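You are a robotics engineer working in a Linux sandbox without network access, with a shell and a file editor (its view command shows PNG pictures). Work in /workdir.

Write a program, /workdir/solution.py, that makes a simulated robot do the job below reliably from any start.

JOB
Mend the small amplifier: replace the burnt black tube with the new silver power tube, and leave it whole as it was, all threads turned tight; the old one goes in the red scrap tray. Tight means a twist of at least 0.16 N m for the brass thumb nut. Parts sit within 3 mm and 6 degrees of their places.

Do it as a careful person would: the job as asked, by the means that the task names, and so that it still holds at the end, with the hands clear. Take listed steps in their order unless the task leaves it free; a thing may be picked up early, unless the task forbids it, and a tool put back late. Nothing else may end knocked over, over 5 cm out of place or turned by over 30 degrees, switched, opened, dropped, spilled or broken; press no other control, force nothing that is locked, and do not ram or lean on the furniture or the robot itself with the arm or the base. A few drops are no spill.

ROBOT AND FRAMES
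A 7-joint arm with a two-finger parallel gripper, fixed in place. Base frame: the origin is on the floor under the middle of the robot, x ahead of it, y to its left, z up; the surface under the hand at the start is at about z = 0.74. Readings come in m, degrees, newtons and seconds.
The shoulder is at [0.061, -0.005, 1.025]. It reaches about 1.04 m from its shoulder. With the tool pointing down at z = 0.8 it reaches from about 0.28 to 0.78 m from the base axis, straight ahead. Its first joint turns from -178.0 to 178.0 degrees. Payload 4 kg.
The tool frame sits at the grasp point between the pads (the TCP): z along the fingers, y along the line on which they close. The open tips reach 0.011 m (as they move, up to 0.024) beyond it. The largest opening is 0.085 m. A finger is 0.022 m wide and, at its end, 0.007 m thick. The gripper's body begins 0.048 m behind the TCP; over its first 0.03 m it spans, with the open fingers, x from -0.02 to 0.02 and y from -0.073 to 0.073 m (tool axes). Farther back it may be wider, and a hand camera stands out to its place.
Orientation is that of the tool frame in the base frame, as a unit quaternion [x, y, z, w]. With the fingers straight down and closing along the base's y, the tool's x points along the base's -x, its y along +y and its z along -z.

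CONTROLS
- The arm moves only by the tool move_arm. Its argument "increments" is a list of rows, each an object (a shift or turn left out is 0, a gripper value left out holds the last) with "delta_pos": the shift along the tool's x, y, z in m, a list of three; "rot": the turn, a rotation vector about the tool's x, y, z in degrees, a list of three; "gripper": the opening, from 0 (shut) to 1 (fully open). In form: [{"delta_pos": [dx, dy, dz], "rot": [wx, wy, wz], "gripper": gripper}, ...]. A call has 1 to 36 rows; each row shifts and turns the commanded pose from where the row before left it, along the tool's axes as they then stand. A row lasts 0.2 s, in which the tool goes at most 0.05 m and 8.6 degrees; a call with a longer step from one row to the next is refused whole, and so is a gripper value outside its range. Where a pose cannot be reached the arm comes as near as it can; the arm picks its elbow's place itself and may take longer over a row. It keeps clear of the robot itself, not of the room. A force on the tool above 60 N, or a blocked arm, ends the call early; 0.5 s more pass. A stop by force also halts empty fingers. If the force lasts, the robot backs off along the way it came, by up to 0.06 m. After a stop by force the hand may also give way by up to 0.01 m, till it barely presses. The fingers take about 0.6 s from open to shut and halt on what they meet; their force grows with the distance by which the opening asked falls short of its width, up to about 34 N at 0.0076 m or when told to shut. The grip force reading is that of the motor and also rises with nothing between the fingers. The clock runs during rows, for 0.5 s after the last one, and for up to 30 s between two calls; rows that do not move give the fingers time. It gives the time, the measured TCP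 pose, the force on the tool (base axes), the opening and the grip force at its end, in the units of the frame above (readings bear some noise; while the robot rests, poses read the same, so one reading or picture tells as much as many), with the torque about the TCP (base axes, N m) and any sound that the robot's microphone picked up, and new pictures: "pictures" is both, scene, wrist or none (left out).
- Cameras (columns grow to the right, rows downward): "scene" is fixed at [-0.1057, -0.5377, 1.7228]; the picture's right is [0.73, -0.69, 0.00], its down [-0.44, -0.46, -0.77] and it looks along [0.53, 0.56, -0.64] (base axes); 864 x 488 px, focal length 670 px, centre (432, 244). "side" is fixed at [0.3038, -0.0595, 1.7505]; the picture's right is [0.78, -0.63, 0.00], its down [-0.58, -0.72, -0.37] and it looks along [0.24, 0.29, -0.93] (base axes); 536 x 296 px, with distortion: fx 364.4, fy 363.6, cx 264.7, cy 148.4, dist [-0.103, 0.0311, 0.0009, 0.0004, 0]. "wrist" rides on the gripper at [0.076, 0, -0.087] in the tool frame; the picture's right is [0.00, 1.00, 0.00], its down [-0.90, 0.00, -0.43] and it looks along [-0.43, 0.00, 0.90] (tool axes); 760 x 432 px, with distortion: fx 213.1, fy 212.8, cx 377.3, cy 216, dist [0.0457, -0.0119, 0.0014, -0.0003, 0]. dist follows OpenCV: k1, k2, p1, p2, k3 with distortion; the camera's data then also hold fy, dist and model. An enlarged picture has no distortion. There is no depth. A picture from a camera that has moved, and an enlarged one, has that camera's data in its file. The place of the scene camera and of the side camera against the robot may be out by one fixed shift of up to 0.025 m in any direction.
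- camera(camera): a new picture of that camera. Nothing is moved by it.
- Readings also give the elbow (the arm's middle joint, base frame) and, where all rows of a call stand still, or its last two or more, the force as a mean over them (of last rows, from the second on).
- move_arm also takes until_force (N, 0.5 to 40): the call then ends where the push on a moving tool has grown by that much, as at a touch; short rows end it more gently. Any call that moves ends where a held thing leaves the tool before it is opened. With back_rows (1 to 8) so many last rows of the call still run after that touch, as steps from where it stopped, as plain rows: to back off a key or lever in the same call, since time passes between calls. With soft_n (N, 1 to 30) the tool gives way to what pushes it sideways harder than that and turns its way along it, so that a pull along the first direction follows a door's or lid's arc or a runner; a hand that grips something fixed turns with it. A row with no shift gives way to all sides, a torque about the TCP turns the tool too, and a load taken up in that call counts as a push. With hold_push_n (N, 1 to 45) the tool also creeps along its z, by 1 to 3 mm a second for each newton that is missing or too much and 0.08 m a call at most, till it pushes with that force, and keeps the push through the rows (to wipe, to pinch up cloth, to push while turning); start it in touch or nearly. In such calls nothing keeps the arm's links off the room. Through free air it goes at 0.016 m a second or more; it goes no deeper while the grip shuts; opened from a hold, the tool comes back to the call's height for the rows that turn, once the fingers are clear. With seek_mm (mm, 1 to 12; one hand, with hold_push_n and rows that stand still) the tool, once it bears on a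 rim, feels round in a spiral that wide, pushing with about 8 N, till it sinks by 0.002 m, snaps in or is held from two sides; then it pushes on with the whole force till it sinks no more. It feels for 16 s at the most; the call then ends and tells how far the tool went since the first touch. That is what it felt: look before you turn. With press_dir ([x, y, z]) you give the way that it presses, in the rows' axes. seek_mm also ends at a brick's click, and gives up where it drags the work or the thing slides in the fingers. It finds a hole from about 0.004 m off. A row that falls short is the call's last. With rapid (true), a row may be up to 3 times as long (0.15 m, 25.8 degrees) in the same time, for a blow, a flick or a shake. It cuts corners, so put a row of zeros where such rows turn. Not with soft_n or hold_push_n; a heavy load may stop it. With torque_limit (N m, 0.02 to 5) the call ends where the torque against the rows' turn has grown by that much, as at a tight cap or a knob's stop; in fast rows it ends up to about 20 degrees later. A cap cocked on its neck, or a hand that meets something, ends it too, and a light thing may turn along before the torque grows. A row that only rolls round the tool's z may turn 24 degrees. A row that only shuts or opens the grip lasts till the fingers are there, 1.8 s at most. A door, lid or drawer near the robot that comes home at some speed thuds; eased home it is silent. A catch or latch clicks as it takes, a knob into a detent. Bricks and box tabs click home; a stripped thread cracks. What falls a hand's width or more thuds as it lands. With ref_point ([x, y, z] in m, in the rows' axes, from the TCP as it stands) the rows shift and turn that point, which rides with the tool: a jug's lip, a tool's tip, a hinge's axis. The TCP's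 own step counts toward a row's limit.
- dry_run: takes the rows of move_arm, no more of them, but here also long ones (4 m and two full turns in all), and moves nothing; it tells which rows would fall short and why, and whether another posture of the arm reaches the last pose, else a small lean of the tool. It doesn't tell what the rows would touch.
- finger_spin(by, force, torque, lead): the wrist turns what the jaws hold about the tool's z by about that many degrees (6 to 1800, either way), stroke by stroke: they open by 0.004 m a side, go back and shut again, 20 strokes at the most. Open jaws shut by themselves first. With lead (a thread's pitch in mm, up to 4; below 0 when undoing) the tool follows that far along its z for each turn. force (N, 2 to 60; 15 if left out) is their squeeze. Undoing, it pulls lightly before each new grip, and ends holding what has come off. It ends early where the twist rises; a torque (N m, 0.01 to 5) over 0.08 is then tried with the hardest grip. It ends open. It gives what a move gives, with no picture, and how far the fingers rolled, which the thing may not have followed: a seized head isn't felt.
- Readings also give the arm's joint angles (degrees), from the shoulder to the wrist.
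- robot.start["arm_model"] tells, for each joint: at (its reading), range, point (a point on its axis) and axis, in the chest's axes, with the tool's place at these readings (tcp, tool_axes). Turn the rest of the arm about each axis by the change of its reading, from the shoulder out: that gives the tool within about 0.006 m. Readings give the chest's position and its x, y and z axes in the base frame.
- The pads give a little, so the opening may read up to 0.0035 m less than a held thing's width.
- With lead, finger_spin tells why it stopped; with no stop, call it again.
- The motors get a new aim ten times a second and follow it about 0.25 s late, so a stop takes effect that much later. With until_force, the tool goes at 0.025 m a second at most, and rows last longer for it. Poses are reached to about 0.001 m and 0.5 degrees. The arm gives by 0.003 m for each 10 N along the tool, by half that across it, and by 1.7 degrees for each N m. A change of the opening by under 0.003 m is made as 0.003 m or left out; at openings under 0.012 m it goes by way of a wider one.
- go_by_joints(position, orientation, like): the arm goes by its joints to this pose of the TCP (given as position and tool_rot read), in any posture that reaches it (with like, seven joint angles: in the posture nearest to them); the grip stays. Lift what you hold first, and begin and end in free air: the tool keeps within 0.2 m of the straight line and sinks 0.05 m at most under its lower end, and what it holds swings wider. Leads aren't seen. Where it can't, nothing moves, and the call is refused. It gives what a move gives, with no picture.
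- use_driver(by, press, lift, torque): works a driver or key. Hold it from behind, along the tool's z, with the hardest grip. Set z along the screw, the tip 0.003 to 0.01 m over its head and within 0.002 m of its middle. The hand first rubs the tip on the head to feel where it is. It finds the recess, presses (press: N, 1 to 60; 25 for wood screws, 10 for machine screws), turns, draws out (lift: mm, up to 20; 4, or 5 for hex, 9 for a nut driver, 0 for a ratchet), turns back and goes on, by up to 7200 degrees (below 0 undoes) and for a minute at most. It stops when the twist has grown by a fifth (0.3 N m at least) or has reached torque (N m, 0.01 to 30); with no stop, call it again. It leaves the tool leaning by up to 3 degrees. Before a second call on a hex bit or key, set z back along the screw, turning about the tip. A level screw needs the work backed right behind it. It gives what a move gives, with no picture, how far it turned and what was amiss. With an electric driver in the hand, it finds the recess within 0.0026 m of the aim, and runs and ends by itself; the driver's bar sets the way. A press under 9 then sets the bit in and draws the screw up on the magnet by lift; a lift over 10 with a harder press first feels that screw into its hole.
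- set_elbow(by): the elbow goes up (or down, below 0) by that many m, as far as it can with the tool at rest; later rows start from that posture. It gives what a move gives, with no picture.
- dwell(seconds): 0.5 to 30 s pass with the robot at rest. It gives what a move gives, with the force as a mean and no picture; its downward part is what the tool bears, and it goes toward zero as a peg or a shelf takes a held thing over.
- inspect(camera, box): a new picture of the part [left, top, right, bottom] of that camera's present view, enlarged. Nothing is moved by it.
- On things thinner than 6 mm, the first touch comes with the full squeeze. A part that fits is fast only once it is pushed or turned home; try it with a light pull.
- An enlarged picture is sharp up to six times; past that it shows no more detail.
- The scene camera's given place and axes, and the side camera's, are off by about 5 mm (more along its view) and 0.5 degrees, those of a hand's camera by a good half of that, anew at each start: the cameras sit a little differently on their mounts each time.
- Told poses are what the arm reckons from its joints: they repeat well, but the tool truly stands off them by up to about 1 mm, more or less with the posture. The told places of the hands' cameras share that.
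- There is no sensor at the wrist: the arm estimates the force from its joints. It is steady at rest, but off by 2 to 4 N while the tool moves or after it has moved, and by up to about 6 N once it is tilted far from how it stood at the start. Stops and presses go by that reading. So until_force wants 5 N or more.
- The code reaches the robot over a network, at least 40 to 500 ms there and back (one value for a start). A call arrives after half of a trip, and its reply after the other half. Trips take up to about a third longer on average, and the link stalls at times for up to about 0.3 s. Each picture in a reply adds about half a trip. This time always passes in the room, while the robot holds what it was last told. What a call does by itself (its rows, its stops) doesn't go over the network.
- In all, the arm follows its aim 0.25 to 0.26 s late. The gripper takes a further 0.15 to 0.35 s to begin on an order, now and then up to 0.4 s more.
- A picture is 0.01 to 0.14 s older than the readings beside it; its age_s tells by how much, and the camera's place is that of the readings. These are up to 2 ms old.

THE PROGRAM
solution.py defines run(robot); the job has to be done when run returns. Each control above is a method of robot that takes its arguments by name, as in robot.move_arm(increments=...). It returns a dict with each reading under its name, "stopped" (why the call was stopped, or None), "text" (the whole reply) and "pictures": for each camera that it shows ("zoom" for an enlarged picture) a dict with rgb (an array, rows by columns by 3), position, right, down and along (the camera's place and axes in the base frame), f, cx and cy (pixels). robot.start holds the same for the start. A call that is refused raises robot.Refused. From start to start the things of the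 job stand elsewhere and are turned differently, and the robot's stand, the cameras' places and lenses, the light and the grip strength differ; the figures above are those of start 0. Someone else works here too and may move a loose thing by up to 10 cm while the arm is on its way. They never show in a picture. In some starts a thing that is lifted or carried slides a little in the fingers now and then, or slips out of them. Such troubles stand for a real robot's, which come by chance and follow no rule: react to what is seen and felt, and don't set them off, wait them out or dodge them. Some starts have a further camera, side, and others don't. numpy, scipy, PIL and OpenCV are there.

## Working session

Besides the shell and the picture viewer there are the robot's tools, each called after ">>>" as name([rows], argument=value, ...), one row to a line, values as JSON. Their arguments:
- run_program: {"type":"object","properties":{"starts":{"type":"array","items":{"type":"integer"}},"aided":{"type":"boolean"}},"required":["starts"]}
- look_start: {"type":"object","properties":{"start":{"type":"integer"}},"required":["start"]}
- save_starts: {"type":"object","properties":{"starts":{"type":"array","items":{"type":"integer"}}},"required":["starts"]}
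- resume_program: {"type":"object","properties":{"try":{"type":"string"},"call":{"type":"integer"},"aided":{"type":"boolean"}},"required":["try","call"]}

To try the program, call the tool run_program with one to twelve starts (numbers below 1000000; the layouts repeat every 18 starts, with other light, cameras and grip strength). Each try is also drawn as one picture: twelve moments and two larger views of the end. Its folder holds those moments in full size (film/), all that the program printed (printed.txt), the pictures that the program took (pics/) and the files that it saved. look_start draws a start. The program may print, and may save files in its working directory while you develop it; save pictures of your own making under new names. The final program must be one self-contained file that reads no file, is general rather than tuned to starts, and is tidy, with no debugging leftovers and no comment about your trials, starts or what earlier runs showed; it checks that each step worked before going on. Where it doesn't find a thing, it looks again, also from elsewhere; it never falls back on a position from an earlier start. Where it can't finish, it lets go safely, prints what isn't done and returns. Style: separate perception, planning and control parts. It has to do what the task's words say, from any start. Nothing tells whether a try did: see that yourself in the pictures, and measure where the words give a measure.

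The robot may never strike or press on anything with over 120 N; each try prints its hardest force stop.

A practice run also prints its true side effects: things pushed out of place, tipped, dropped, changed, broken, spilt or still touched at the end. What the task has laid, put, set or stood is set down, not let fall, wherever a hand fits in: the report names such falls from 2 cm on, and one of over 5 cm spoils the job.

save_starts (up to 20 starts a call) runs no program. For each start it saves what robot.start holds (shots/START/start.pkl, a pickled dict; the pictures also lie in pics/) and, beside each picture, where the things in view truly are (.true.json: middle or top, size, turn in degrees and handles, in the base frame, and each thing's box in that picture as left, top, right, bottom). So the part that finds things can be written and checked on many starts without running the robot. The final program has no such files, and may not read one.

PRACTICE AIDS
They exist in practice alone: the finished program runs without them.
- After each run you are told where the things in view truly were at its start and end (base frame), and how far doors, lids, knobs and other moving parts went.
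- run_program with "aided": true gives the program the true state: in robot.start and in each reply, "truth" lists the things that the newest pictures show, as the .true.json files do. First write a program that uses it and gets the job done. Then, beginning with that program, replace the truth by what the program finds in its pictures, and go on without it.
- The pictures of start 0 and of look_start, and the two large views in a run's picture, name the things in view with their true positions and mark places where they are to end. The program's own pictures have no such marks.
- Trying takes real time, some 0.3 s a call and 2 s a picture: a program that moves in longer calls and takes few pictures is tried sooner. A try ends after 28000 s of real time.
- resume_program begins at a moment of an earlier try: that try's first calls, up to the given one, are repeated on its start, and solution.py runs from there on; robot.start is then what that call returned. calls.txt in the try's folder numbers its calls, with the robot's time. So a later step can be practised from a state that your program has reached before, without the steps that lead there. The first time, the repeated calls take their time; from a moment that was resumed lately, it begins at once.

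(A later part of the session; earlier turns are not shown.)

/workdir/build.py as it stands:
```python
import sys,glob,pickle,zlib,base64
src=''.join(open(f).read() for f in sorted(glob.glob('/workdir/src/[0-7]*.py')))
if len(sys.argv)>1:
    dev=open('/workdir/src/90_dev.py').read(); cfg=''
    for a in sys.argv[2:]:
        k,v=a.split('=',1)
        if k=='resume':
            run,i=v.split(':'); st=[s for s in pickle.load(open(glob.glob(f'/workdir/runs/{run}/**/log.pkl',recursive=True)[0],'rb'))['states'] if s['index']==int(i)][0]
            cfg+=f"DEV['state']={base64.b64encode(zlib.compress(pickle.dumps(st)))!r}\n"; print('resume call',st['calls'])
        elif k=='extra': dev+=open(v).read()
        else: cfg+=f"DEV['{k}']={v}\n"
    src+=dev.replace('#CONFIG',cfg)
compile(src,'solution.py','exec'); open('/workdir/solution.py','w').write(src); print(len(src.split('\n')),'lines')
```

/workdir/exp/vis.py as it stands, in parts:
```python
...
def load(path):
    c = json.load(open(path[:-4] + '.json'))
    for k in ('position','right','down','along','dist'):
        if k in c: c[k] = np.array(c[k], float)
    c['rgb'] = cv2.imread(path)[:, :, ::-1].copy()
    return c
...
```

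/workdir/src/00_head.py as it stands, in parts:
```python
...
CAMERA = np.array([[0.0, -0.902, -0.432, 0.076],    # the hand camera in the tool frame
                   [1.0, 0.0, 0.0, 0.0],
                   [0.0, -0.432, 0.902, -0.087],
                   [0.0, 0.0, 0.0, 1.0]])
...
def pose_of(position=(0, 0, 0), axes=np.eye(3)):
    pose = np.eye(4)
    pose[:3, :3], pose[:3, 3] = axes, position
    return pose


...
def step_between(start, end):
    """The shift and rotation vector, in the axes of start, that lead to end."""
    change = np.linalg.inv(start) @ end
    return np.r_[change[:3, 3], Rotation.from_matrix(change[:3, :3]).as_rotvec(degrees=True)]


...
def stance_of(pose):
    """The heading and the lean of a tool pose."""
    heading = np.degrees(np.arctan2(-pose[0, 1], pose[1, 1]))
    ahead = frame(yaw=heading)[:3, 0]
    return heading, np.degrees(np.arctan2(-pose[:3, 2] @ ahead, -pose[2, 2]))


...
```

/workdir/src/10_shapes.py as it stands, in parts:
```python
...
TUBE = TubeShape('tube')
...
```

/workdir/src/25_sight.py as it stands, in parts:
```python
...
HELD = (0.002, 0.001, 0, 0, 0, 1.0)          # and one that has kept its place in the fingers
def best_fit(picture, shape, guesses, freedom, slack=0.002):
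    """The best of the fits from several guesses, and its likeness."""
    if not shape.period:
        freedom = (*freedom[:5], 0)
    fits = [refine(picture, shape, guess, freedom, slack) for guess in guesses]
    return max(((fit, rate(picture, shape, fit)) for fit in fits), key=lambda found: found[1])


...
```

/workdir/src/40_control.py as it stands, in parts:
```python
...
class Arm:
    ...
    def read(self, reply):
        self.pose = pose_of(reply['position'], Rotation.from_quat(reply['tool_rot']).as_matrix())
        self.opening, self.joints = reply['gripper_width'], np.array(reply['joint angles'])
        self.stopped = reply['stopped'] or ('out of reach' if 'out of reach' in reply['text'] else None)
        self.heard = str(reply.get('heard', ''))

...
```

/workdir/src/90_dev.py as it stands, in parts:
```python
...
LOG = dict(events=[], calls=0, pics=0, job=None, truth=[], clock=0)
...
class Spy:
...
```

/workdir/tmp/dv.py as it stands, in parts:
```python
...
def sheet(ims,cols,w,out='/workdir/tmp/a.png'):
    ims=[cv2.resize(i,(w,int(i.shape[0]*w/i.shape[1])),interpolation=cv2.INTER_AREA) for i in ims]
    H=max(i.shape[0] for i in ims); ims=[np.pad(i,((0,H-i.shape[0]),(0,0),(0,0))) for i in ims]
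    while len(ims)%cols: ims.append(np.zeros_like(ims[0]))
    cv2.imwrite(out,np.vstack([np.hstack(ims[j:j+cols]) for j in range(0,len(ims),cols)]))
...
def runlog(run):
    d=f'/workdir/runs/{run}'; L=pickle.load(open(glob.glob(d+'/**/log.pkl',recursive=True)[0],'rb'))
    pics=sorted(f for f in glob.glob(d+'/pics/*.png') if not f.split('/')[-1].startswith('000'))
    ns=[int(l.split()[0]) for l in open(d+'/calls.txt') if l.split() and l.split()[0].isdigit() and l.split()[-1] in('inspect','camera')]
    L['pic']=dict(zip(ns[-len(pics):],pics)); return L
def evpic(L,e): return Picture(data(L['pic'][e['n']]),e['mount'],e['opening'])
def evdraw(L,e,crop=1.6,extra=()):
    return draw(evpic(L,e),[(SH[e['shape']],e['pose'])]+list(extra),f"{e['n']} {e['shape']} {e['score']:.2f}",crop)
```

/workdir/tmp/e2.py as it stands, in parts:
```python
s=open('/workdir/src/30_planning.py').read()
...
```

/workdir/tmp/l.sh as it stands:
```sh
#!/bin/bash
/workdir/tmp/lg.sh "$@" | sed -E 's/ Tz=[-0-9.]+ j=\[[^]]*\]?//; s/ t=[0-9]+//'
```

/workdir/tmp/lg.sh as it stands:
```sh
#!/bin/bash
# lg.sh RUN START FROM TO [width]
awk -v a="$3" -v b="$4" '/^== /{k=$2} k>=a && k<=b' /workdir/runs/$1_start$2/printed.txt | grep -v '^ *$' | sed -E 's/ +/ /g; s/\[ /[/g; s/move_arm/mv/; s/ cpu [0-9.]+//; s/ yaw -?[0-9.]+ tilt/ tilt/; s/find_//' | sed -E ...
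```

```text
truly, at the end (base frame, m): tube cage middle [0.584, 0.228, 0.843], turned -90.0 degrees; silver power tube middle [0.583, 0.201, 0.84], turned -75.0 degrees; brass thumb nut middle [0.583, 0.285, 0.895], turned -83.0 degrees; brass thumb nut middle [0.583, 0.169, 0.895], turned -81.0 degrees; burnt black tube middle [0.447, 0.168, 0.767], turned 50.0 degrees; scrap top [0.443, 0.161, 0.751], turned 134.0 degrees; amplifier chassis middle [0.606, 0.227, 0.823], turned -90.0 degrees; red scrap tray middle [0.443, 0.161, 0.762], turned 134.0 degrees; blue job board middle [0.573, 0.216, 0.75], turned -90.0 degrees; fretboard oil bottle middle [0.558, 0.525, 0.78], turned -90.0 degrees; fret wax bottle middle [0.483, 0.525, 0.766], turned -90.0 degrees; amplifier leaflet middle [0.853, 0.215, 0.873], turned -90.0 degrees; string cleaner bottle middle [0.628, 0.525, 0.782], turned -90.0 degrees
                                                                                                                                                                                                                                                                                                                                                                                                                                                                                                                                                                                                                                                                                                                                                                                                                                                                                                                                                                                                                                                                                                                                                                                                                                                                                                                                                                                                                                                                                                                                    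                                                                                                                                                                                                                                                                                                                                                                                                                                                                                                                                                                                                                                                                                                                                                                                                                                                                                                                                                                                       
SUMMARY ['FINISHED'] ['pop@190', 'snap@245'] t 851.2 calls 448 burnt -1

start 37: the program ran to its end; ended at 1055 s after 476 calls; force stops 0; side effects: none; picture: runs/018_start37/film.png
truly, at the start (base frame, m): tube cage middle [0.571, 0.395, 0.843], turned -45.0 degrees; silver power tube middle [0.692, 0.183, 0.763], turned -141.0 degrees; brass thumb nut middle [0.53, 0.436, 0.895], turned -45.0 degrees; brass thumb nut middle [0.612, 0.354, 0.895], turned -45.0 degrees; scrap top [0.762, 0.289, 0.751], turned -45.0 degrees
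truly, at the end (base frame, m): tube cage middle [0.572, 0.397, 0.843], turned -45.0 degrees; silver power tube middle [0.59, 0.378, 0.84], turned -50.0 degrees; brass thumb nut middle [0.531, 0.437, 0.895], turned -39.0 degrees; brass thumb nut middle [0.613, 0.355, 0.895], turned -36.0 degrees; burnt black tube middle [0.761, 0.292, 0.766], turned 51.0 degrees; scrap top [0.763, 0.29, 0.751], turned -45.0 degrees; amplifier chassis middle [0.588, 0.412, 0.823], turned -45.0 degrees; blue job board middle [0.572, 0.382, 0.75], turned -45.0 degrees; red scrap tray middle [0.763, 0.29, 0.762], turned -45.0 degrees; fretboard oil bottle middle [0.341, 0.589, 0.78], turned -45.0 degrees; fret wax bottle middle [0.288, 0.536, 0.766], turned -45.0 degrees; amplifier leaflet middle [0.769, 0.579, 0.873], turned -45.0 degrees; string cleaner bottle middle [0.391, 0.639, 0.782], turned -45.0 degrees
                                                                                                                                                                                                                                                                                                                                                                                                                                                                                                                                                                                                                                                                                                                                                                                                                                                                                                                                                                                                                                                                                                                                                                                                                                                                                                                                                                                                                                                                                                                                                    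                                                                                                                                                                                                                                                                                                                                                                                                                                                                                                                                                                                                                                                                                                                                                                                                                                                                                                                         
SUMMARY ['9:the silver tube did not find its socket', 'FINISHED'] ['pop@192', 'snap@271'] t 1054.7 calls 476 burnt -1

start 38: the program ran to its end; ended at 949 s after 442 calls; force stops 0; side effects: none; picture: runs/018_start38/film.png
truly, at the start (base frame, m): tube cage middle [0.633, 0.025, 0.843], turned -90.0 degrees; silver power tube middle [0.506, -0.151, 0.762], turned 155.0 degrees; brass thumb nut middle [0.633, 0.083, 0.895], turned -90.0 degrees; brass thumb nut middle [0.633, -0.033, 0.895], turned -90.0 degrees; scrap top [0.62, -0.2, 0.752], turned 109.0 degrees
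truly, at the end (base frame, m): tube cage middle [0.632, 0.025, 0.843], turned -90.0 degrees; silver power tube middle [0.631, -0.001, 0.84], turned -105.0 degrees; brass thumb nut middle [0.631, 0.083, 0.895], turned -74.0 degrees; brass thumb nut middle [0.631, -0.033, 0.895], turned -81.0 degrees; burnt black tube middle [0.637, -0.19, 0.766], turned 18.0 degrees; scrap top [0.619, -0.2, 0.752], turned 109.0 degrees; amplifier chassis middle [0.653, 0.025, 0.823], turned -90.0 degrees; blue job board middle [0.621, 0.015, 0.75], turned -90.0 degrees; red scrap tray middle [0.619, -0.2, 0.763], turned 109.0 degrees; fretboard oil bottle middle [0.608, 0.325, 0.78], turned -90.0 degrees; fret wax bottle middle [0.533, 0.325, 0.766], turned -90.0 degrees; amplifier leaflet middle [0.903, 0.015, 0.873], turned -90.0 degrees; string cleaner bottle middle [0.678, 0.325, 0.782], turned -90.0 degrees
                                                                                                                                                                                                                                                                                                                                                                                                                                                                                                                                                                                                                                                                                                                                                                                                                                                                                                                                                                                                                                                                                                                                                                                                                                                                                                                                                                                                                                                                                                                                                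                                                                                                                                                                                                                                                                                                                                                                                                                                                                                                                                                                                                                                                                                                                                                                                                                                                                                                                                                                           
SUMMARY ['FINISHED'] ['pop@190', 'snap@243'] t 948.6 calls 442 burnt -1

start 39: the program ran to its end; ended at 857 s after 435 calls; force stops 0; side effects: none; picture: runs/018_start39/film.png
truly, at the start (base frame, m): tube cage middle [0.465, 0.359, 0.843], turned -45.0 degrees; silver power tube middle [0.435, 0.152, 0.761], turned -36.0 degrees; brass thumb nut middle [0.424, 0.4, 0.895], turned -45.0 degrees; brass thumb nut middle [0.506, 0.318, 0.895], turned -45.0 degrees; scrap top [0.656, 0.253, 0.751], turned -45.0 degrees; amplifier chassis middle [0.481, 0.375, 0.823], turned -45.0 degrees; blue job board middle [0.465, 0.345, 0.75], turned -45.0 degrees
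truly, at the end (base frame, m): tube cage middle [0.464, 0.359, 0.843], turned -45.0 degrees; silver power tube middle [0.482, 0.34, 0.84], turned -31.0 degrees; brass thumb nut middle [0.422, 0.4, 0.895], turned -32.0 degrees; brass thumb nut middle [0.504, 0.318, 0.895], turned -38.0 degrees; burnt black tube middle [0.65, 0.252, 0.766], turned -142.0 degrees; scrap top [0.655, 0.253, 0.751], turned -45.0 degrees; amplifier chassis middle [0.479, 0.374, 0.823], turned -45.0 degrees; blue job board middle [0.464, 0.345, 0.75], turned -45.0 degrees; red scrap tray middle [0.655, 0.253, 0.762], turned -45.0 degrees; fretboard oil bottle middle [0.235, 0.554, 0.78], turned -45.0 degrees; fret wax bottle middle [0.182, 0.501, 0.766], turned -45.0 degrees; amplifier leaflet middle [0.663, 0.543, 0.873], turned -45.0 degrees; string cleaner bottle middle [0.285, 0.603, 0.782], turned -45.0 degrees
                                                                                                                                                                                                                                                                                                                                                                                                                                                                                                                                                                                                                                                                                                                                                                                                                                                                                                                                                                                                                                                                                                                                                                                                                                                                                                                                                                                                                                                                                                                                                   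                                                                                                                                                                                                                                                                                                                                                                                                                                                                                                                                                                                                                                                                                                                                                                                                                                                                                                                                                                        
SUMMARY ['FINISHED'] ['pop@190', 'snap@238'] t 857.1 calls 435 burnt -1
```

```bash
cd /workdir; bash tmp/l.sh 018 34 2 3 200 | cut -c1-200 | head -24
```

```text
== 2 find the tray and the silver tube (after call 17)
 [18] mv 16 p=[-39.7 -8.8 309.6] h=-179.8 l=0.1 w=85.1 F=[0.4 -2.4 0.5] 
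 <19> around scrap tray s=1.32 [-0. -232.8 30. ] yaw 145.7 el 0.0 TRUE d=[-1.1 -0.9 0. ] tilt 0
 <19> around tube stand s=1.39 [-90. -190. 14.] yaw -0.0 el 0.0
 <19> around tube s=1.09 [-148.4 -225.9 16. ] yaw 115.1 el 0.0 TRUE d=[-0.8 -0.8 0. ] tilt 92
 <19> near tube s=1.10 [-148.3 -225.9 16. ] yaw 115.2 el 0.0 moved [-0. -0. 0. 0. 0. 0.1] TRUE d=[-0.8 -0.8 0. ] tilt 92
 <19> near tube s=1.07 [-148.1 -226.2 16.1] yaw 116.2 el -1.5 moved [-0.4 -0. 0. -0. 0. 1. ] TRUE d=[-1.1 -1.3 -0.7] tilt 92
== 3 take off the left nut (after call 19)
 [20] mv 19 p=[-0.5 56.8 192.8] h=73.3 l=-0.0 w=35.3 F=[0.1 -0.3 0.5] 
 [21] mv 1 p=[-0.1 58.4 186.4] h=73.5 l=0.1 w=35.3 F=[0.5 -1.3 -0.2] 
 [22] mv 4 {9} p=[0.2 57.9 168.5] h=73.5 l=0.1 w=35.3 F=[-0.9 -0.9 0.6] 
 [23] mv 1 p=[0.2 58.1 168.6] h=72.9 l=-0.3 w=35.3 F=[-0.7 -0.6 -1.1] 
 [24] mv 1 p=[0.1 58.2 168.3] h=72.9 l=-0.3 w=35.3 F=[-0.8 -0.4 -1.1] 
 [25] mv 1 p=[-0. 58.3 168.2] h=73.5 l=0.1 w=35.3 F=[-1.2 -0.2 -1.1] 
 [26] mv 1 p=[0.3 58.3 169.5] h=73.5 l=-0.3 w=35.3 F=[-1.4 0.5 0. ] 
 [27] mv 1 p=[-0.1 57.9 169. ] h=73.3 l=0.0 w=23.1 F=[-3.3 -2.2 0. ] 
 [28] mv 10 p=[-0.3 59.9 169.8] h=-66.3 l=0.2 w=23.1 F=[-2. 3.2 1.2] HEARD crash
 [29] mv 1 p=[-0.3 59.8 169.8] h=-66.3 l=0.2 w=33.3 F=[-1.6 -0.1 0.7] 
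 [30] mv 10 p=[0.8 57.8 170.6] h=72.7 l=-0.1 w=33.3 F=[-0.9 -2. -1.5] 
 [31] mv 1 p=[0.1 57.6 168. ] h=73.5 l=0.0 w=33.3 F=[-0.1 -1.1 0.1] 
 [32] mv 1 p=[-0.1 57.6 168. ] h=73.5 l=0.0 w=24.1 F=[-0.4 -1.1 0.1] 
 [33] mv 10 p=[-0.2 59.9 168.6] h=-66.3 l=0.2 w=24.1 F=[-0.3 0.7 -1.4] 
 [34] mv 1 p=[-0.1 59.8 168.9] h=-66.0 l=0.2 w=33.6 F=[-0.4 -1.8 -0.6] 
 [35] mv 10 p=[-0.1 57.9 169. ] h=72.9 l=0.0 w=33.6 F=[0.3 -0.6 -0.1] 
```

View /workdir/runs/018_start34/film.png

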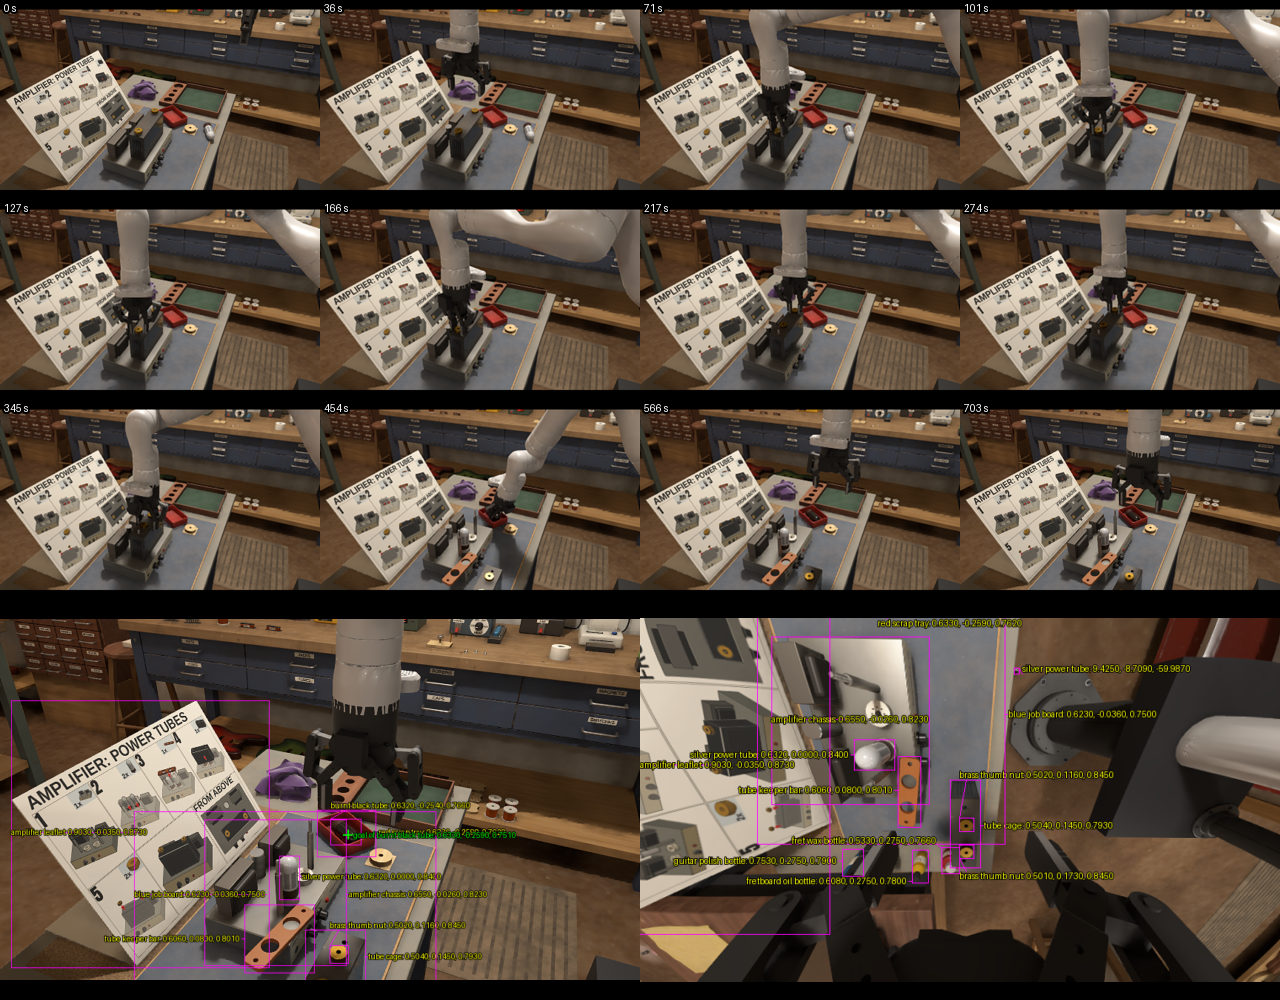

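```bash
cd /workdir; sed -n 18,31p runs/018_start34/calls.txt | tr '\n' ';'; cat > exp/watch.py <<'EOF'

_getattr = Spy.__getattr__
def _ga(s, name):
    f = _getattr(s, name)
    def call(**kw):
        rep = f(**kw)
        if name == 'move_arm':
            r = s.r.camera(camera='scene')
            print('      W', r['clock'] if 'clock' in r else '', [(t['name'][:10], t['centre'], t['yaw']) for t in r['truth'] if ('silver' in t['name'] or 'board' in t['name']) and 'centre' in t])
            if LOG['calls'] > 36: raise RuntimeError('enough')
        return rep
    return call
Spy.__getattr__ = _ga
EOF
python3 build.py dev stop_after=3 resume=018_start34:3 extra=exp/watch.py
```

```text
18 48.9 s move_arm;19 49.1 s inspect;20 66.2 s move_arm;21 67.1 s move_arm;22 68.6 s move_arm;23 69.5 s move_arm;24 70.5 s move_arm;25 71.4 s move_arm;26 72.3 s move_arm;27 73.8 s move_arm;28 77.8 s move_arm;29 79.5 s move_arm;30 83.3 s move_arm;31 84.2 s move_arm;resume call 19
1811 lines
```

>>> resume_program(try="018_start34", call=19, aided=true)

```text
start 34: the program ran to its end; ended at 90 s after 34 calls; force stops 0; side effects: none; picture: runs/019_start34/film.png
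truly, at the start (base frame, m): tube cage middle [0.633, -0.025, 0.843], turned -90.0 degrees; silver power tube middle [0.472, -0.224, 0.763], turned 117.0 degrees; brass thumb nut middle [0.633, 0.033, 0.895], turned -90.0 degrees; brass thumb nut middle [0.633, -0.083, 0.895], turned -90.0 degrees; scrap top [0.633, -0.258, 0.751], turned -34.0 degrees; red scrap tray middle [0.633, -0.258, 0.762], turned -34.0 degrees
truly, at the end (base frame, m): tube cage middle [0.633, -0.025, 0.843], turned -90.0 degrees; silver power tube middle [0.477, -0.221, 0.763], turned 32.0 degrees; brass thumb nut middle [0.633, 0.033, 0.896], turned -10.0 degrees; brass thumb nut middle [0.633, -0.083, 0.895], turned -90.0 degrees; scrap top [0.633, -0.258, 0.751], turned -34.0 degrees; amplifier chassis middle [0.655, -0.025, 0.823], turned -90.0 degrees; blue job board middle [0.623, -0.035, 0.75], turned -90.0 degrees; fretboard oil bottle middle [0.608, 0.275, 0.78], turned -90.0 degrees; string cleaner bottle middle [0.678, 0.275, 0.782], turned -90.0 degrees; amplifier leaflet middle [0.903, -0.035, 0.873], turned -90.0 degrees; guitar polish bottle middle [0.753, 0.275, 0.79], turned -90.0 degrees; fret wax bottle middle [0.533, 0.275, 0.766], turned -90.0 degrees; red scrap tray middle [0.633, -0.258, 0.762], turned -34.0 degrees
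                                                                                                                                                                                                                                                                                                                                                                                                                                                                                                                                                                                                                                                                                                                                                                                                                                                                                                                                                                                                                                                                                                                                                                                                                                                                                                                                                                                                                                                                                                                                                                                                                                                                                                                                                                                                                                                                                                                                                                                                                                                                                                                                                                                                                                                                                                                                                                                                                                                                                                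                                                     
SUMMARY ['CRASH']  t 89.9 calls 37 burnt None
```

```bash
cd /workdir; grep -E "^ +W|HEARD" runs/019_start34/printed.txt | sed -E 's/ +/ /g' | cut -c1-150; python3 - <<'EOF'
import glob,pickle,numpy as np
# track the loose silver tube over steps 2..8 in all runs
for r in sorted(glob.glob('/workdir/runs/018_*'))+sorted(glob.glob('/workdir/runs/016_*')):
    L=pickle.load(open(r+'/log.pkl','rb')); tr=[]; amp=L['states'][-1]['amp']
    for e in L['events']:
        if e['step']>8: break
        for t in e['truth']:
            if 'silver' in t['name'] and 'centre' in t and abs(t['centre'][2]-0.84)>0.01:
                c=(np.linalg.inv(amp)@np.r_[t['centre'],1])[:3]*1000
                if not tr or np.linalg.norm(c-tr[-1][1])>3: tr.append((e['n'],c.round()))
    print(r[-11:],' '.join(f"{n}:{c.astype(int).tolist()}" for n,c in tr))
EOF
```

```text
 W [('silver pow', [0.472, -0.224, 0.763], 117.0), ('blue job b', [0.623, -0.035, 0.75], -90.0), ('fretboard ', [0.608, 0.275, 0.78], -90.0)]
 W [('silver pow', [0.472, -0.224, 0.763], 117.0), ('blue job b', [0.623, -0.035, 0.75], -90.0), ('fretboard ', [0.608, 0.275, 0.78], -90.0)]
 W [('silver pow', [0.472, -0.224, 0.763], 117.0), ('blue job b', [0.623, -0.035, 0.75], -90.0), ('fretboard ', [0.608, 0.275, 0.78], -90.0)]
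 W [('silver pow', [0.472, -0.224, 0.763], 117.0), ('blue job b', [0.623, -0.035, 0.75], -90.0), ('fretboard ', [0.608, 0.275, 0.78], -90.0)]
 W [('silver pow', [0.472, -0.224, 0.763], 117.0), ('blue job b', [0.623, -0.035, 0.75], -90.0), ('fretboard ', [0.608, 0.275, 0.78], -90.0)]
 W [('silver pow', [0.472, -0.224, 0.763], 117.0), ('blue job b', [0.623, -0.035, 0.75], -90.0), ('fretboard ', [0.608, 0.275, 0.78], -90.0)]
 W [('silver pow', [0.472, -0.224, 0.763], 117.0), ('blue job b', [0.623, -0.035, 0.75], -90.0), ('fretboard ', [0.608, 0.275, 0.78], -90.0)]
 W [('silver pow', [0.476, -0.221, 0.763], 32.0), ('blue job b', [0.623, -0.035, 0.75], -90.0), ('fretboard ', [0.608, 0.275, 0.78], -90.0)]
 W [('silver pow', [0.477, -0.221, 0.763], 32.0), ('blue job b', [0.623, -0.035, 0.75], -90.0), ('fretboard ', [0.608, 0.275, 0.78], -90.0)]
 W [('silver pow', [0.477, -0.221, 0.763], 32.0), ('blue job b', [0.623, -0.035, 0.75], -90.0), ('fretboard ', [0.608, 0.275, 0.78], -90.0)]
 W [('silver pow', [0.477, -0.221, 0.763], 32.0), ('blue job b', [0.623, -0.035, 0.75], -90.0), ('fretboard ', [0.608, 0.275, 0.78], -90.0)]
 W [('silver pow', [0.477, -0.221, 0.763], 32.0), ('blue job b', [0.623, -0.035, 0.75], -90.0), ('fretboard ', [0.608, 0.275, 0.78], -90.0)]
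 W [('silver pow', [0.477, -0.221, 0.763], 32.0), ('blue job b', [0.623, -0.035, 0.75], -90.0), ('fretboard ', [0.608, 0.275, 0.78], -90.0)]
 W [('silver pow', [0.477, -0.221, 0.763], 32.0), ('blue job b', [0.623, -0.035, 0.75], -90.0), ('fretboard ', [0.608, 0.275, 0.78], -90.0)]
 W [('silver pow', [0.477, -0.221, 0.763], 32.0), ('blue job b', [0.623, -0.035, 0.75], -90.0), ('fretboard ', [0.608, 0.275, 0.78], -90.0)]
 W [('silver pow', [0.477, -0.221, 0.763], 32.0), ('blue job b', [0.623, -0.035, 0.75], -90.0), ('fretboard ', [0.608, 0.275, 0.78], -90.0)]
018_start14 2:[-159, -174, 15]
018_start16 2:[-159, -198, 16] 77:[-154, -195, 16]
018_start17 2:[-101, -17, 17] 77:[-105, -21, 17]
018_start26 2:[-125, -160, 18] 77:[-127, -155, 18]
018_start31 2:[-98, -138, 16] 77:[-99, -144, 16]
018_start33 2:[-21, -215, 16] 77:[-25, -219, 16]
018_start34 2:[-160, -198, 16] 77:[8818, -8657, -60734]
018_start35 2:[-104, -17, 16] 77:[-107, -21, 16]
018_start36 2:[-127, -251, 16] 77:[-125, -245, 16]
018_start37 2:[-65, -235, 18] 79:[-63, -229, 18]
018_start38 2:[-124, -177, 15]
018_start39 2:[-166, -127, 14]
016_start10 2:[-105, -257, 15] 77:[-138, -293, 11]
016_start11 2:[-112, -244, 16] 77:[-117, -248, 16]
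016_start12 2:[-143, -188, 17]
016_start13 2:[-96, -140, 17] 77:[-95, -134, 17]
016_start14 2:[-159, -174, 15]
016_start26 2:[-125, -160, 18] 77:[-127, -155, 18]
016_start28 2:[-108, -256, 16] 77:[-142, -292, 12]
016_start29 2:[-109, -245, 16] 77:[-113, -250, 16]
016_start30 2:[-147, -190, 15]
016_start31 2:[-98, -137, 16] 77:[-98, -144, 16]
016_start32 2:[-158, -175, 18]
/016_start8 2:[-125, -159, 18] 77:[-127, -154, 18]
```

```bash
cd /workdir; bash tmp/l.sh 018 14 11 12 200 | grep -E "^ <|^[a-z=]|STOP|!!|HEARD|dwell" | cut -c1-150 | head -32; echo; bash tmp/l.sh 018 31 9 9 200 | grep -B3 -A9 "^fit" | cut -c1-150
```

```text
== 11 put back the cage (after call 266)
 <268> near cage s=0.92 [-128.8 170.6 92. ] yaw -90.3 el 0.0 moved [-0.1 -0. 0. 0. 0. 0. ] TRUE d=[1.4 -0.8 0.5] tilt 0
 <275> in_fingers cage s=0.88 [-127.5 170.3 102.4] yaw -90.4 el -0.0 moved [-0. 0.8 0. 0. 0. 0. ] TRUE d=[1.6 -1.1 0.9] tilt 0
 [276] mv 19 p=[-121.5 141.4 149.1] h=-90.4 l=0.1 w=5.9 F=[-0.7 -0.1 0.5] STOP5
put back the cage: the arm was stopped: stopped in row 5: the held thing left the tool; the commanded pose is now the measured one
 [277] dwell 0 p=[-121.4 141.3 148.9] h=-90.4 l=-0.0 w=0.0 F=[-1.1 0.1 0.6] 
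 <279> around cage s=0.92 [-132.3 171.9 92. ] yaw 89.0 el 0.0 TRUE d=[0.1 -0.2 0.5] tilt 0
 <281> around cage s=0.87 [-132.6 172. 92. ] yaw 89.0 el 0.0 TRUE d=[-0.2 -0.2 0.5] tilt 0
 <283> around cage s=0.86 [-132. 171.7 92. ] yaw 88.9 el 0.0 TRUE d=[0.3 -0.5 0.5] tilt 0
 <285> around cage s=0.50 [-132. 171.1 92. ] yaw 88.9 el 0.0 TRUE d=[0.4 -1.1 0.5] tilt 0
 <287> around cage s=0.83 [-131.9 171.6 92. ] yaw 89.0 el 0.0 TRUE d=[0.5 -0.5 0.5] tilt 0
 <289> near cage s=0.92 [-131.9 171.4 92. ] yaw 88.9 el 0.0 moved [-0.5 -0.4 0. 0. 0. -0.1] TRUE d=[0.4 -0.8 0.5] tilt 0
 <296> in_fingers cage s=0.77 [-131.8 171.3 102.4] yaw 88.8 el -0.3 moved [0. -0.6 0. -0. -0. -0.1] TRUE d=[0.5 -1.1 1.9] tilt 0
 <298> near stud s=0.69 [0.8 58.3 153. ] yaw -0.0 el 0.0 moved [0.8 0.3 -0. 0. 0. -0. ]
 <299> near stud s=0.73 [0.1 -57.5 153. ] yaw -0.0 el 0.0 moved [0.1 0.5 -0. 0. 0. -0. ]
 <301> in_fingers cage s=0.65 [1.5 -0.7 261.8] yaw -90.3 el -0.1 moved [0.9 1.2 0. -0. -0. -0.1] TRUE d=[1.7 -1.1 1.3] tilt 0
 <304> in_fingers cage s=0.73 [-0.3 -0.9 160.8] yaw -89.7 el -0.1 moved [0.3 -0.3 0. -0. -0. 0.1] TRUE d=[1.3 -1.2 1.3] tilt 0
 <309> in_fingers cage s=0.86 [0.2 0.2 153. ] yaw -89.9 el -0.0 moved [-0.3 0.2 -0. 0. -0. 0.1] TRUE d=[0.9 -0.9 1.5] tilt 1
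 <311> in_fingers cage s=0.67 [0.2 -0.3 142.8] yaw -89.8 el -0.1 moved [-0. -0.2 0. -0. -0. 0.1] TRUE d=[1.1 -1.4 1.3] tilt 0
== 12 tighten the right nut (after call 312)
 <314> near stud s=0.63 [0.3 -58.2 153. ] yaw 0.0 el 0.0 moved [0.3 -0.2 -0. 0. 0. -0. ]
 <316> near nut s=0.79 [0.8 -27. 154. ] yaw -90.0 el 0.0 moved [-1. 0.8 0. 0. 0. 0. ] TRUE d=[0.9 -0.6 0.5] tilt 0
 <323> in_fingers nut s=1.05 [0.9 -27.2 155.3] yaw -89.8 el -0.0 moved [0. 0.2 -9. 0. 0. 0. ] TRUE d=[0.9 -0.8 1.8] tilt 0
 [324] mv 5 p=[0.9 -26.6 181.6] h=-89.8 l=0.0 w=0.0 F=[0.7 -1. -0.6] STOP1
tighten the right nut: the arm was stopped: stopped in row 1: the held thing left the tool; the commanded pose is now the measured one
 [325] dwell 0 p=[0.9 -26.6 181.6] h=-89.8 l=0.0 w=0.0 F=[0.4 -0.7 -0.3] 
 <327> near stud s=0.64 [0.1 -58. 153. ] yaw 0.0 el 0.0 moved [0.1 0. -0. 0. 0. -0. ]
 <329> around nut s=1.44 [1. -27.4 154. ] yaw -90.0 el 0.0 TRUE d=[1.1 -1. 0.5] tilt 0
 <331> near nut s=0.83 [0.9 -27.9 154. ] yaw -90.0 el 0.0 moved [0.4 -0.1 0. 0. 0. -0. ] TRUE d=[1. -1.4 0.5] tilt 0
 <338> in_fingers nut s=1.38 [1. -28.2 164.6] yaw -90.0 el 0.0 moved [0.3 0.2 0. 0. -0. 0. ] TRUE d=[1.1 -1.8 0.1] tilt 1
 <340> in_fingers nut s=1.22 [-0.1 -58.4 172.4] yaw -76.6 el 0.3 moved [-0. -0.1 0. -0. -0. -0. ] TRUE d=[0.5 -1.6 -0.1] tilt 0
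 <345> in_fingers nut s=1.27 [0.4 -58.1 162.5] yaw -76.2 el -0.1 moved [0.1 0.3 0. 0. 0. -0. ] TRUE d=[1. -1.2 1. ] tilt 1

 <214> in_fingers tube s=1.08 [-128.2 -135.9 25.6] yaw -14.4 el -1.9 moved [-0.9 0.2 0. -0. -0. -0.9] TRUE d=[0.2 0.3 -0.5] tilt 92
 [215] mv 22 p=[-118.5 -135.5 73.9] h=149.4 l=-0.2 w=0.0 F=[-0.6 -1.4 -0.2] STOP5
 TEXT stopped in row 5: the held thing left the tool; the commanded pose is now the measured one
fit the silver tube: the arm was stopped: stopped in row 5: the held thing left the tool; the commanded pose is now the measured one
 [216] dwell 0 p=[-118.3 -135.5 73.8] h=149.4 l=-0.2 w=0.0 F=[-0.5 -1.5 0. ] 
 [217] mv 17 p=[-39.6 -9.7 309.9] h=-179.9 l=0.1 w=85.0 F=[-0.3 -1.4 0.6] 
 <218> around tube s=1.16 [-158.4 -111.8 16. ] yaw -18.7 el 0.0 TRUE d=[1.9 1. -0.1] tilt 92
 <218> near tube s=1.16 [-158.4 -111.8 16. ] yaw -18.7 el 0.0 moved [0. 0. 0. 0. 0. -0.] TRUE d=[1.9 1. -0.1] tilt 92
 <218> near tube s=1.17 [-158.7 -111.6 16.1] yaw -19.3 el -1.5 moved [-0.3 0. 0. 0. 0. -0.6] TRUE d=[1.5 0.9 -0.8] tilt 92
 [219] mv 17 p=[-129.4 -122.5 67. ] h=160.4 l=-1.5 w=45.2 F=[-0.1 -1.3 0.7] 
 <220> near tube s=1.23 [-159.4 -112.6 16.1] yaw -19.3 el -1.5 moved [-0.3 -1.1 -0. 0. 0. 0. ] TRUE d=[0.9 -0.1 -0.8] tilt 92
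 <220> near tube s=1.23 [-159.4 -112.6 16.1] yaw -19.3 el -1.5 moved [-0. 0. 0. 0. 0. -0.] TRUE d=[0.9 -0.1 -0.8] tilt 92
 [221] mv 1 p=[-128.5 -122.9 61.6] h=161.0 l=-1.4 w=45.2 F=[-0.1 -0.9 1.6] 
```

```bash
cd /workdir; for s in 33 34; do bash tmp/l.sh 018 $s 5 5 200 | cut -c1-130 | grep -B4 -A1 "^take off" ; bash tmp/l.sh 018 $s 5 5 200 | grep -E "\{18\}|near|SLIDE" | cut -c1-150; done; bash tmp/l.sh 018 37 9 9 200 | grep -B11 "^fit" | cut -c1-150
```

```text
 [155] mv 29 {18} p=[0.7 0.6 173.2] h=-89.8 l=0.2 w=37.8 F=[0.6 -0.5 -0.3] STOP9
 TEXT stopped in row 9: the held thing left the tool; the commanded pose is now the measured one
 [156] mv 8 {18} p=[1.1 0.9 165.7] h=-89.8 l=0.1 w=0.0 F=[-1. -2. 1.1] STOP7
 [157] mv 1 p=[0.9 0.7 165.2] h=-89.8 l=0.2 w=59.2 F=[0.5 -1.2 0.6] 
take off the cage: the cage did not come up
 [158] dwell 0 p=[0.9 0.7 165.3] h=-89.8 l=0.2 w=59.2 F=[0.5 -1.1 0.6] 
 <149> near cage s=0.74 [-0.3 0.5 142. ] yaw -90.0 el 0.0 moved [-0.5 -0.3 0. 0. 0. -0. ] TRUE d=[-0.5 0.9 0.4] tilt 0
 [155] mv 29 {18} p=[0.7 0.6 173.2] h=-89.8 l=0.2 w=37.8 F=[0.6 -0.5 -0.3] STOP9
 [156] mv 8 {18} p=[1.1 0.9 165.7] h=-89.8 l=0.1 w=0.0 F=[-1. -2. 1.1] STOP7
 <160> near cage s=0.76 [-1. 0. 142.] yaw -90.1 el 0.0 moved [0.4 -0.7 0. 0. 0. -0.1] TRUE d=[-0.2 0.5 0.4] tilt 0
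 [166] mv 29 {18} p=[-0.8 -0.1 255. ] h=-90.3 l=-0.1 w=48.0 F=[0.3 -0.2 -1.1] 
 <175> near cage s=0.85 [-129.7 168.6 92. ] yaw -89.6 el 0.0 moved [1.4 0.3 0. 0. 0. 0.4] TRUE d=[-0.7 0.1 0.4] tilt 0
 [155] mv 29 {18} p=[-0.5 -0.9 240.6] h=-90.0 l=0.1 w=0.0 F=[0.6 0.1 -1.2] STOP26
 TEXT stopped in row 26: the held thing left the tool; the commanded pose is now the measured one
 [156] mv 25 {18} p=[-0.2 -1. 178.9] h=-90.0 l=0.0 w=0.0 F=[-0.9 -1. 1.8] STOP20
 [157] mv 1 p=[-0.1 -1.1 178.3] h=-90.0 l=-0.2 w=59.5 F=[-0.9 -1.2 -1.3] 
take off the cage: the cage did not come up
 [158] dwell 0 p=[-0.1 -1.1 178.5] h=-90.0 l=-0.2 w=59.5 F=[-0.7 -1.2 -1.3] 
 <149> near cage s=0.80 [-0.8 -0.9 142. ] yaw -89.9 el 0.0 moved [0.9 -0.8 0. 0. 0. 0.1] TRUE d=[-0.1 -1. 0. ] tilt 0
 [155] mv 29 {18} p=[-0.5 -0.9 240.6] h=-90.0 l=0.1 w=0.0 F=[0.6 0.1 -1.2] STOP26
 [156] mv 25 {18} p=[-0.2 -1. 178.9] h=-90.0 l=0.0 w=0.0 F=[-0.9 -1. 1.8] STOP20
 <160> near cage s=0.38 [7. -1.9 142. ] yaw -91.1 el 0.0 moved [1. 7.8 0. 0. 0. -1.2] TRUE d=[6.7 -1. -13. ] tilt 6
 [166] mv 29 {18} p=[-0.5 -0.6 255.4] h=-90.0 l=0.2 w=47.9 F=[-1.6 -1.9 -3.2] 
 !!SLIDE tube cage [0.8 -0.4 2.7] now [0.4 -0.4 38.1] tilt 1 yaw -90.0
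 <175> near cage s=0.90 [-129.4 169.9 92. ] yaw -90.2 el 0.0 moved [0.1 0.6 0. 0. 0. -0.2] TRUE d=[-0.3 -0.8 0. ] tilt 0
 [233] mv 3 {18} p=[-142.9 -140.1 38.6] h=-133.7 l=36.7 w=29.2 F=[-1.1 -1.3 -1.6] 
 <234> in_fingers tube s=1.10 [-110.9 -106.9 26.7] yaw -133.8 el -1.5 moved [-0.2 0.2 0. -0. 0. -0.1] TRUE d=[2. 2. -1.8] tilt 92
 [235] mv 36 p=[-2.2 -38.1 219.6] h=75.2 l=-54.9 w=29.2 F=[1.5 -0.6 -0.8] 
 <236> in_fingers tube s=0.78 [3.7 -18.7 173.4] yaw 169.0 el 89.4 moved [-0.4 -1. -7.2 -0. 0. 0.7] TRUE d=[2.4 9.5 -2.9] tilt 0
 [237] mv 1 p=[-5.6 -45.3 220.1] h=74.9 l=-54.7 w=29.2 F=[0.4 -0.5 -2.2] 
 [238] mv 17 {8} p=[-5.2 -46.9 138.8] h=74.7 l=-54.8 w=29.2 F=[0. 0.1 -1.2] 
 [239] mv 1 p=[-5.5 -45.6 137.5] h=74.7 l=-54.6 w=29.2 F=[-0.7 -0.4 -1.3] 
 [240] mv 1 p=[-5.6 -45.6 135.5] h=75.2 l=-54.7 w=29.2 F=[-0.1 -0.5 -1.5] 
 [241] mv 1 p=[-5.4 -45.3 133.7] h=75.3 l=-54.7 w=29.2 F=[0. -0.8 -1.7] 
 [242] mv 13 {6} p=[-5.4 -45.1 118.9] h=75.3 l=-54.7 w=29.2 F=[0.1 -0.5 -1.1] STOP12
 [243] mv 3 p=[-3.3 -43.8 118.7] h=77.9 l=-55.4 w=28.8 F=[-1.6 -2.3 8.2] 
fit the silver tube: the silver tube did not find its socket
```

```bash
cd /workdir; python3 - <<'EOF'
exec(open('/workdir/tmp/dv.py').read())
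ims=[]
for run,n in (('018_start37',236),('018_start35',None),('018_start38',None)):
    L=runlog(run); E=[e for e in L['events'] if e['f']=='find_in_fingers' and e['shape']=='tube' and e['pose'][2,0]>0.9]
    e=E[0]; pic=evpic(L,e); k,ks=best_fit(pic,TUBE,[e['args'][0]],HELD); print(run,e['n'],ks,e['score'],step_between(e['args'][0],k)*[1e3,1e3,1e3,1,1,1])
    ims.append(evdraw(L,e,1.3,[(TUBE,k)]))
sheet(ims,3,480)
EOF
```

```text
018_start37 236 0.5670136880919796 0.7845429455530256 [ 0.55 -1.    0.   -0.    0.    0.61]
018_start35 234 0.8246948352405228 0.8246948352405228 [ 0.15 -1.03  0.    0.   -0.   -0.02]
018_start38 235 0.48507454238137987 0.829111972291834 [ 0.2   0.94  0.   -0.    0.    0.04]
```

View /workdir/tmp/a.png

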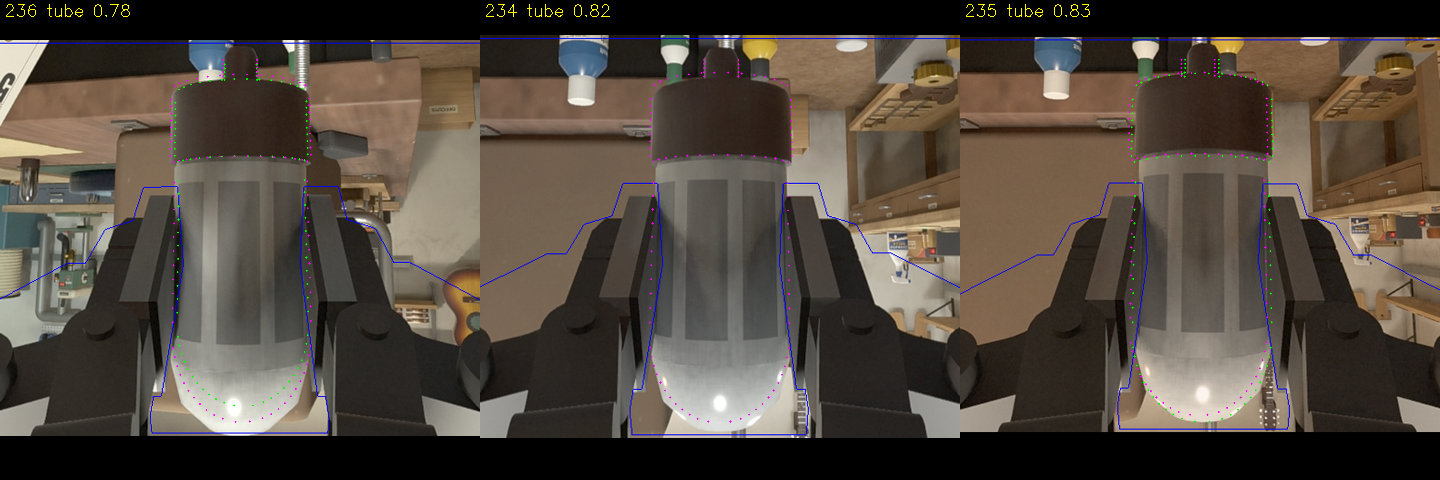

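```bash
cd /workdir; python3 - <<'EOF'
exec(open('/workdir/tmp/dv.py').read())
for run in ('018_start37','018_start38','018_start14'):
    L=runlog(run); out=[]
    for e in L['events']:
        if e['f']!='find_in_fingers': continue
        c=json.load(open(L['pic'][e['n']][:-4]+'.json'))
        axes = Rotation.from_matrix(np.array([c['right'], c['down'], c['along']]).T).as_matrix()
        d=step_between(e['tool']@CAMERA,pose_of(c['position'],axes))*[1e3,1e3,1e3,1,1,1]
        if e['shape']=='tube' or np.abs(d[:3]).max()>0.6: out.append(f"{e['n']} {e['shape'][:4]} {d.round(1)}")
    print(run,*out[:9],sep='\n  ')
print(c.keys())
EOF
```

```text
018_start37
  79 nut [ 0.6 -0.7 -0.3  0.   0.1 -0. ]
  143 nut [ 0.5 -0.6 -0.5  0.1  0.1 -0. ]
  158 cage [ 0.9 -0.7  0.1 -0.  -0.1 -0. ]
  177 keep [ 1.1 -0.4 -0.   0.  -0.   0. ]
  179 keep [ 0.7 -0.7 -0.5  0.1 -0.  -0. ]
  195 tube [-0.3  0.4 -0.1  0.1  0.  -0. ]
  198 tube [-0.9  0.1 -0.1  0.1 -0.  -0. ]
  216 tube [-0.5 -0.7 -0.4  0.2  0.1 -0.1]
  218 tube [ 0.4 -0.9 -1.1  0.   0.1 -0. ]
018_start38
  77 nut [-1.1  0.4 -0.8  0.2  0.1 -0. ]
  141 nut [-1.2 -0.3 -0.1  0.2  0.  -0.1]
  156 cage [-0.9 -0.1 -0.3  0.1  0.  -0.1]
  158 cage [-0.9 -0.2 -0.6  0.2  0.  -0.1]
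  175 keep [-1.2 -0.5 -0.   0.2  0.  -0.1]
  177 keep [-1.   0.1 -0.8  0.1 -0.  -0. ]
  193 tube [ 1.   0.3 -0.5  0.  -0.1 -0.1]
  196 tube [ 1.2 -0.5 -0.1 -0.  -0.1 -0. ]
  213 tube [-0.9 -0.2 -0.3  0.1  0.   0.1]
018_start14
  77 nut [0.8 0.9 0.4 0.3 0.  0.1]
  141 nut [ 0.7  0.8  0.   0.3 -0.  -0.1]
  156 cage [0.7 0.4 0.  0.3 0.  0. ]
  158 cage [ 0.3  0.8  0.1  0.3 -0.   0.1]
  177 keep [0.6 0.6 0.2 0.3 0.  0.1]
  193 tube [-0.3 -1.5 -0.6 -0.3 -0.1  0.1]
  196 tube [-0.8 -1.2 -0.4 -0.   0.  -0. ]
  212 tube [ 0.3 -1.1 -0.5  0.  -0.1 -0. ]
  214 tube [ 0.9 -0.7 -0.4  0.1 -0.2 -0. ]
dict_keys(['position', 'right', 'down', 'along', 'f', 'cx', 'cy', 'age_s'])
```

```bash
cd /workdir; python3 - <<'EOF'
exec(open('/workdir/tmp/dv.py').read())
for run in ('018_start38','018_start14'):
    L=runlog(run); seen=set(); A=[];B=[];N=[];W=[]
    for e in L['events']:
        if e['n'] in seen or e['n'] not in L['pic']: continue
        seen.add(e['n'])
        c=json.load(open(L['pic'][e['n']][:-4]+'.json')); R=e['tool'][:3,:3]
        d=(np.array(c['position'])-(e['tool']@CAMERA)[:3,3])*1e3
        A.append(np.c_[R,np.eye(3)]); B.append(d); N.append((e['n'],e['shape'][:5],round(stance_of(e['tool'])[0]),round(stance_of(e['tool'])[1])))
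    A=np.array(A);B=np.array(B); x=np.linalg.lstsq(A.reshape(-1,6),B.ravel(),rcond=None)[0]; res=B-A@x
    print(run,'tool-fixed',x[:3],'base-fixed',x[3:],'rms',res.std(axis=0))
    if run[-2:]=='38':
        for n,b in list(zip(N,B))[:26]: print(n,b.round(1),end='; ')
        print()
EOF
cat runs/018_start38/pics/$(ls runs/018_start38/pics | grep json | sed -n 8p)
```

```text
018_start38 tool-fixed [0.33 0.03 0.25] base-fixed [-1.07 -0.02  0.42] rms [0.21 0.22 0.26]
(2, 'cage ', -179, 32) [-0.7 -0.1  0.3]; (3, 'cage ', -179, 32) [-0.7 -0.2  0.2]; (5, 'cage ', -180, 0) [-0.5 -0.1  0.3]; (7, 'cage ', 180, 0) [-0.8 -0.1  0.4]; (9, 'cage ', 90, 0) [-1.  -0.5  0.3]; (11, 'cage ', 90, -40) [-0.9  0.2 -0. ]; (13, 'cage ', -90, 0) [-1.   0.5  0.1]; (15, 'cage ', -90, -40) [-1.1  0.1  0.2]; (17, 'cage ', -90, 0) [-1.4  0.5  0.1]; (19, 'scrap', 180, 0) [-0.6  0.1 -0.2]; (77, 'nut', -90, 0) [-1.1  0.   0.8]; (83, 'nut', -90, 0) [-1.3  0.3  0.4]; (141, 'nut', -90, 0) [-1.2  0.3 -0. ]; (147, 'nut', -90, 0) [-1.   0.2  0.2]; (149, 'cage', -90, 0) [-1.4 -0.2 -0.2]; (156, 'cage', -90, 0) [-0.9  0.2  0.2]; (158, 'cage', -90, 0) [-0.9  0.4  0.4]; (164, 'cage', -90, 0) [-0.9  0.5  0.6]; (168, 'keepe', -90, 0) [-0.7  0.5  0.1]; (175, 'keepe', -90, 0) [-1.2  0.5 -0.2]; (177, 'keepe', -100, 0) [-0.9  0.4  0.8]; (183, 'keepe', -100, 0) [-0.6 -0.  -0.2]; (192, 'scrap', 109, 26) [-1.1 -0.1  0.4]; (193, 'tube', 109, 26) [-1.  -0.   0.5]; (196, 'tube', 109, 27) [-0.9 -0.8  0.1]; (206, 'tube', -109, 28) [-0.8  0.5  0.4]; 
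018_start14 tool-fixed [0.35 0.03 0.32] base-fixed [-0.26 -0.99  0.46] rms [0.21 0.19 0.25]
{"position": [0.6332, -0.0522, 1.0345], "right": [-1.0, -0.0029, -0.002], "down": [-0.0034, 0.9009, 0.434], "along": [0.0007, 0.434, -0.9009], "f": 471.0, "cx": 375.1, "cy": 236.8, "age_s": 0.023}
```

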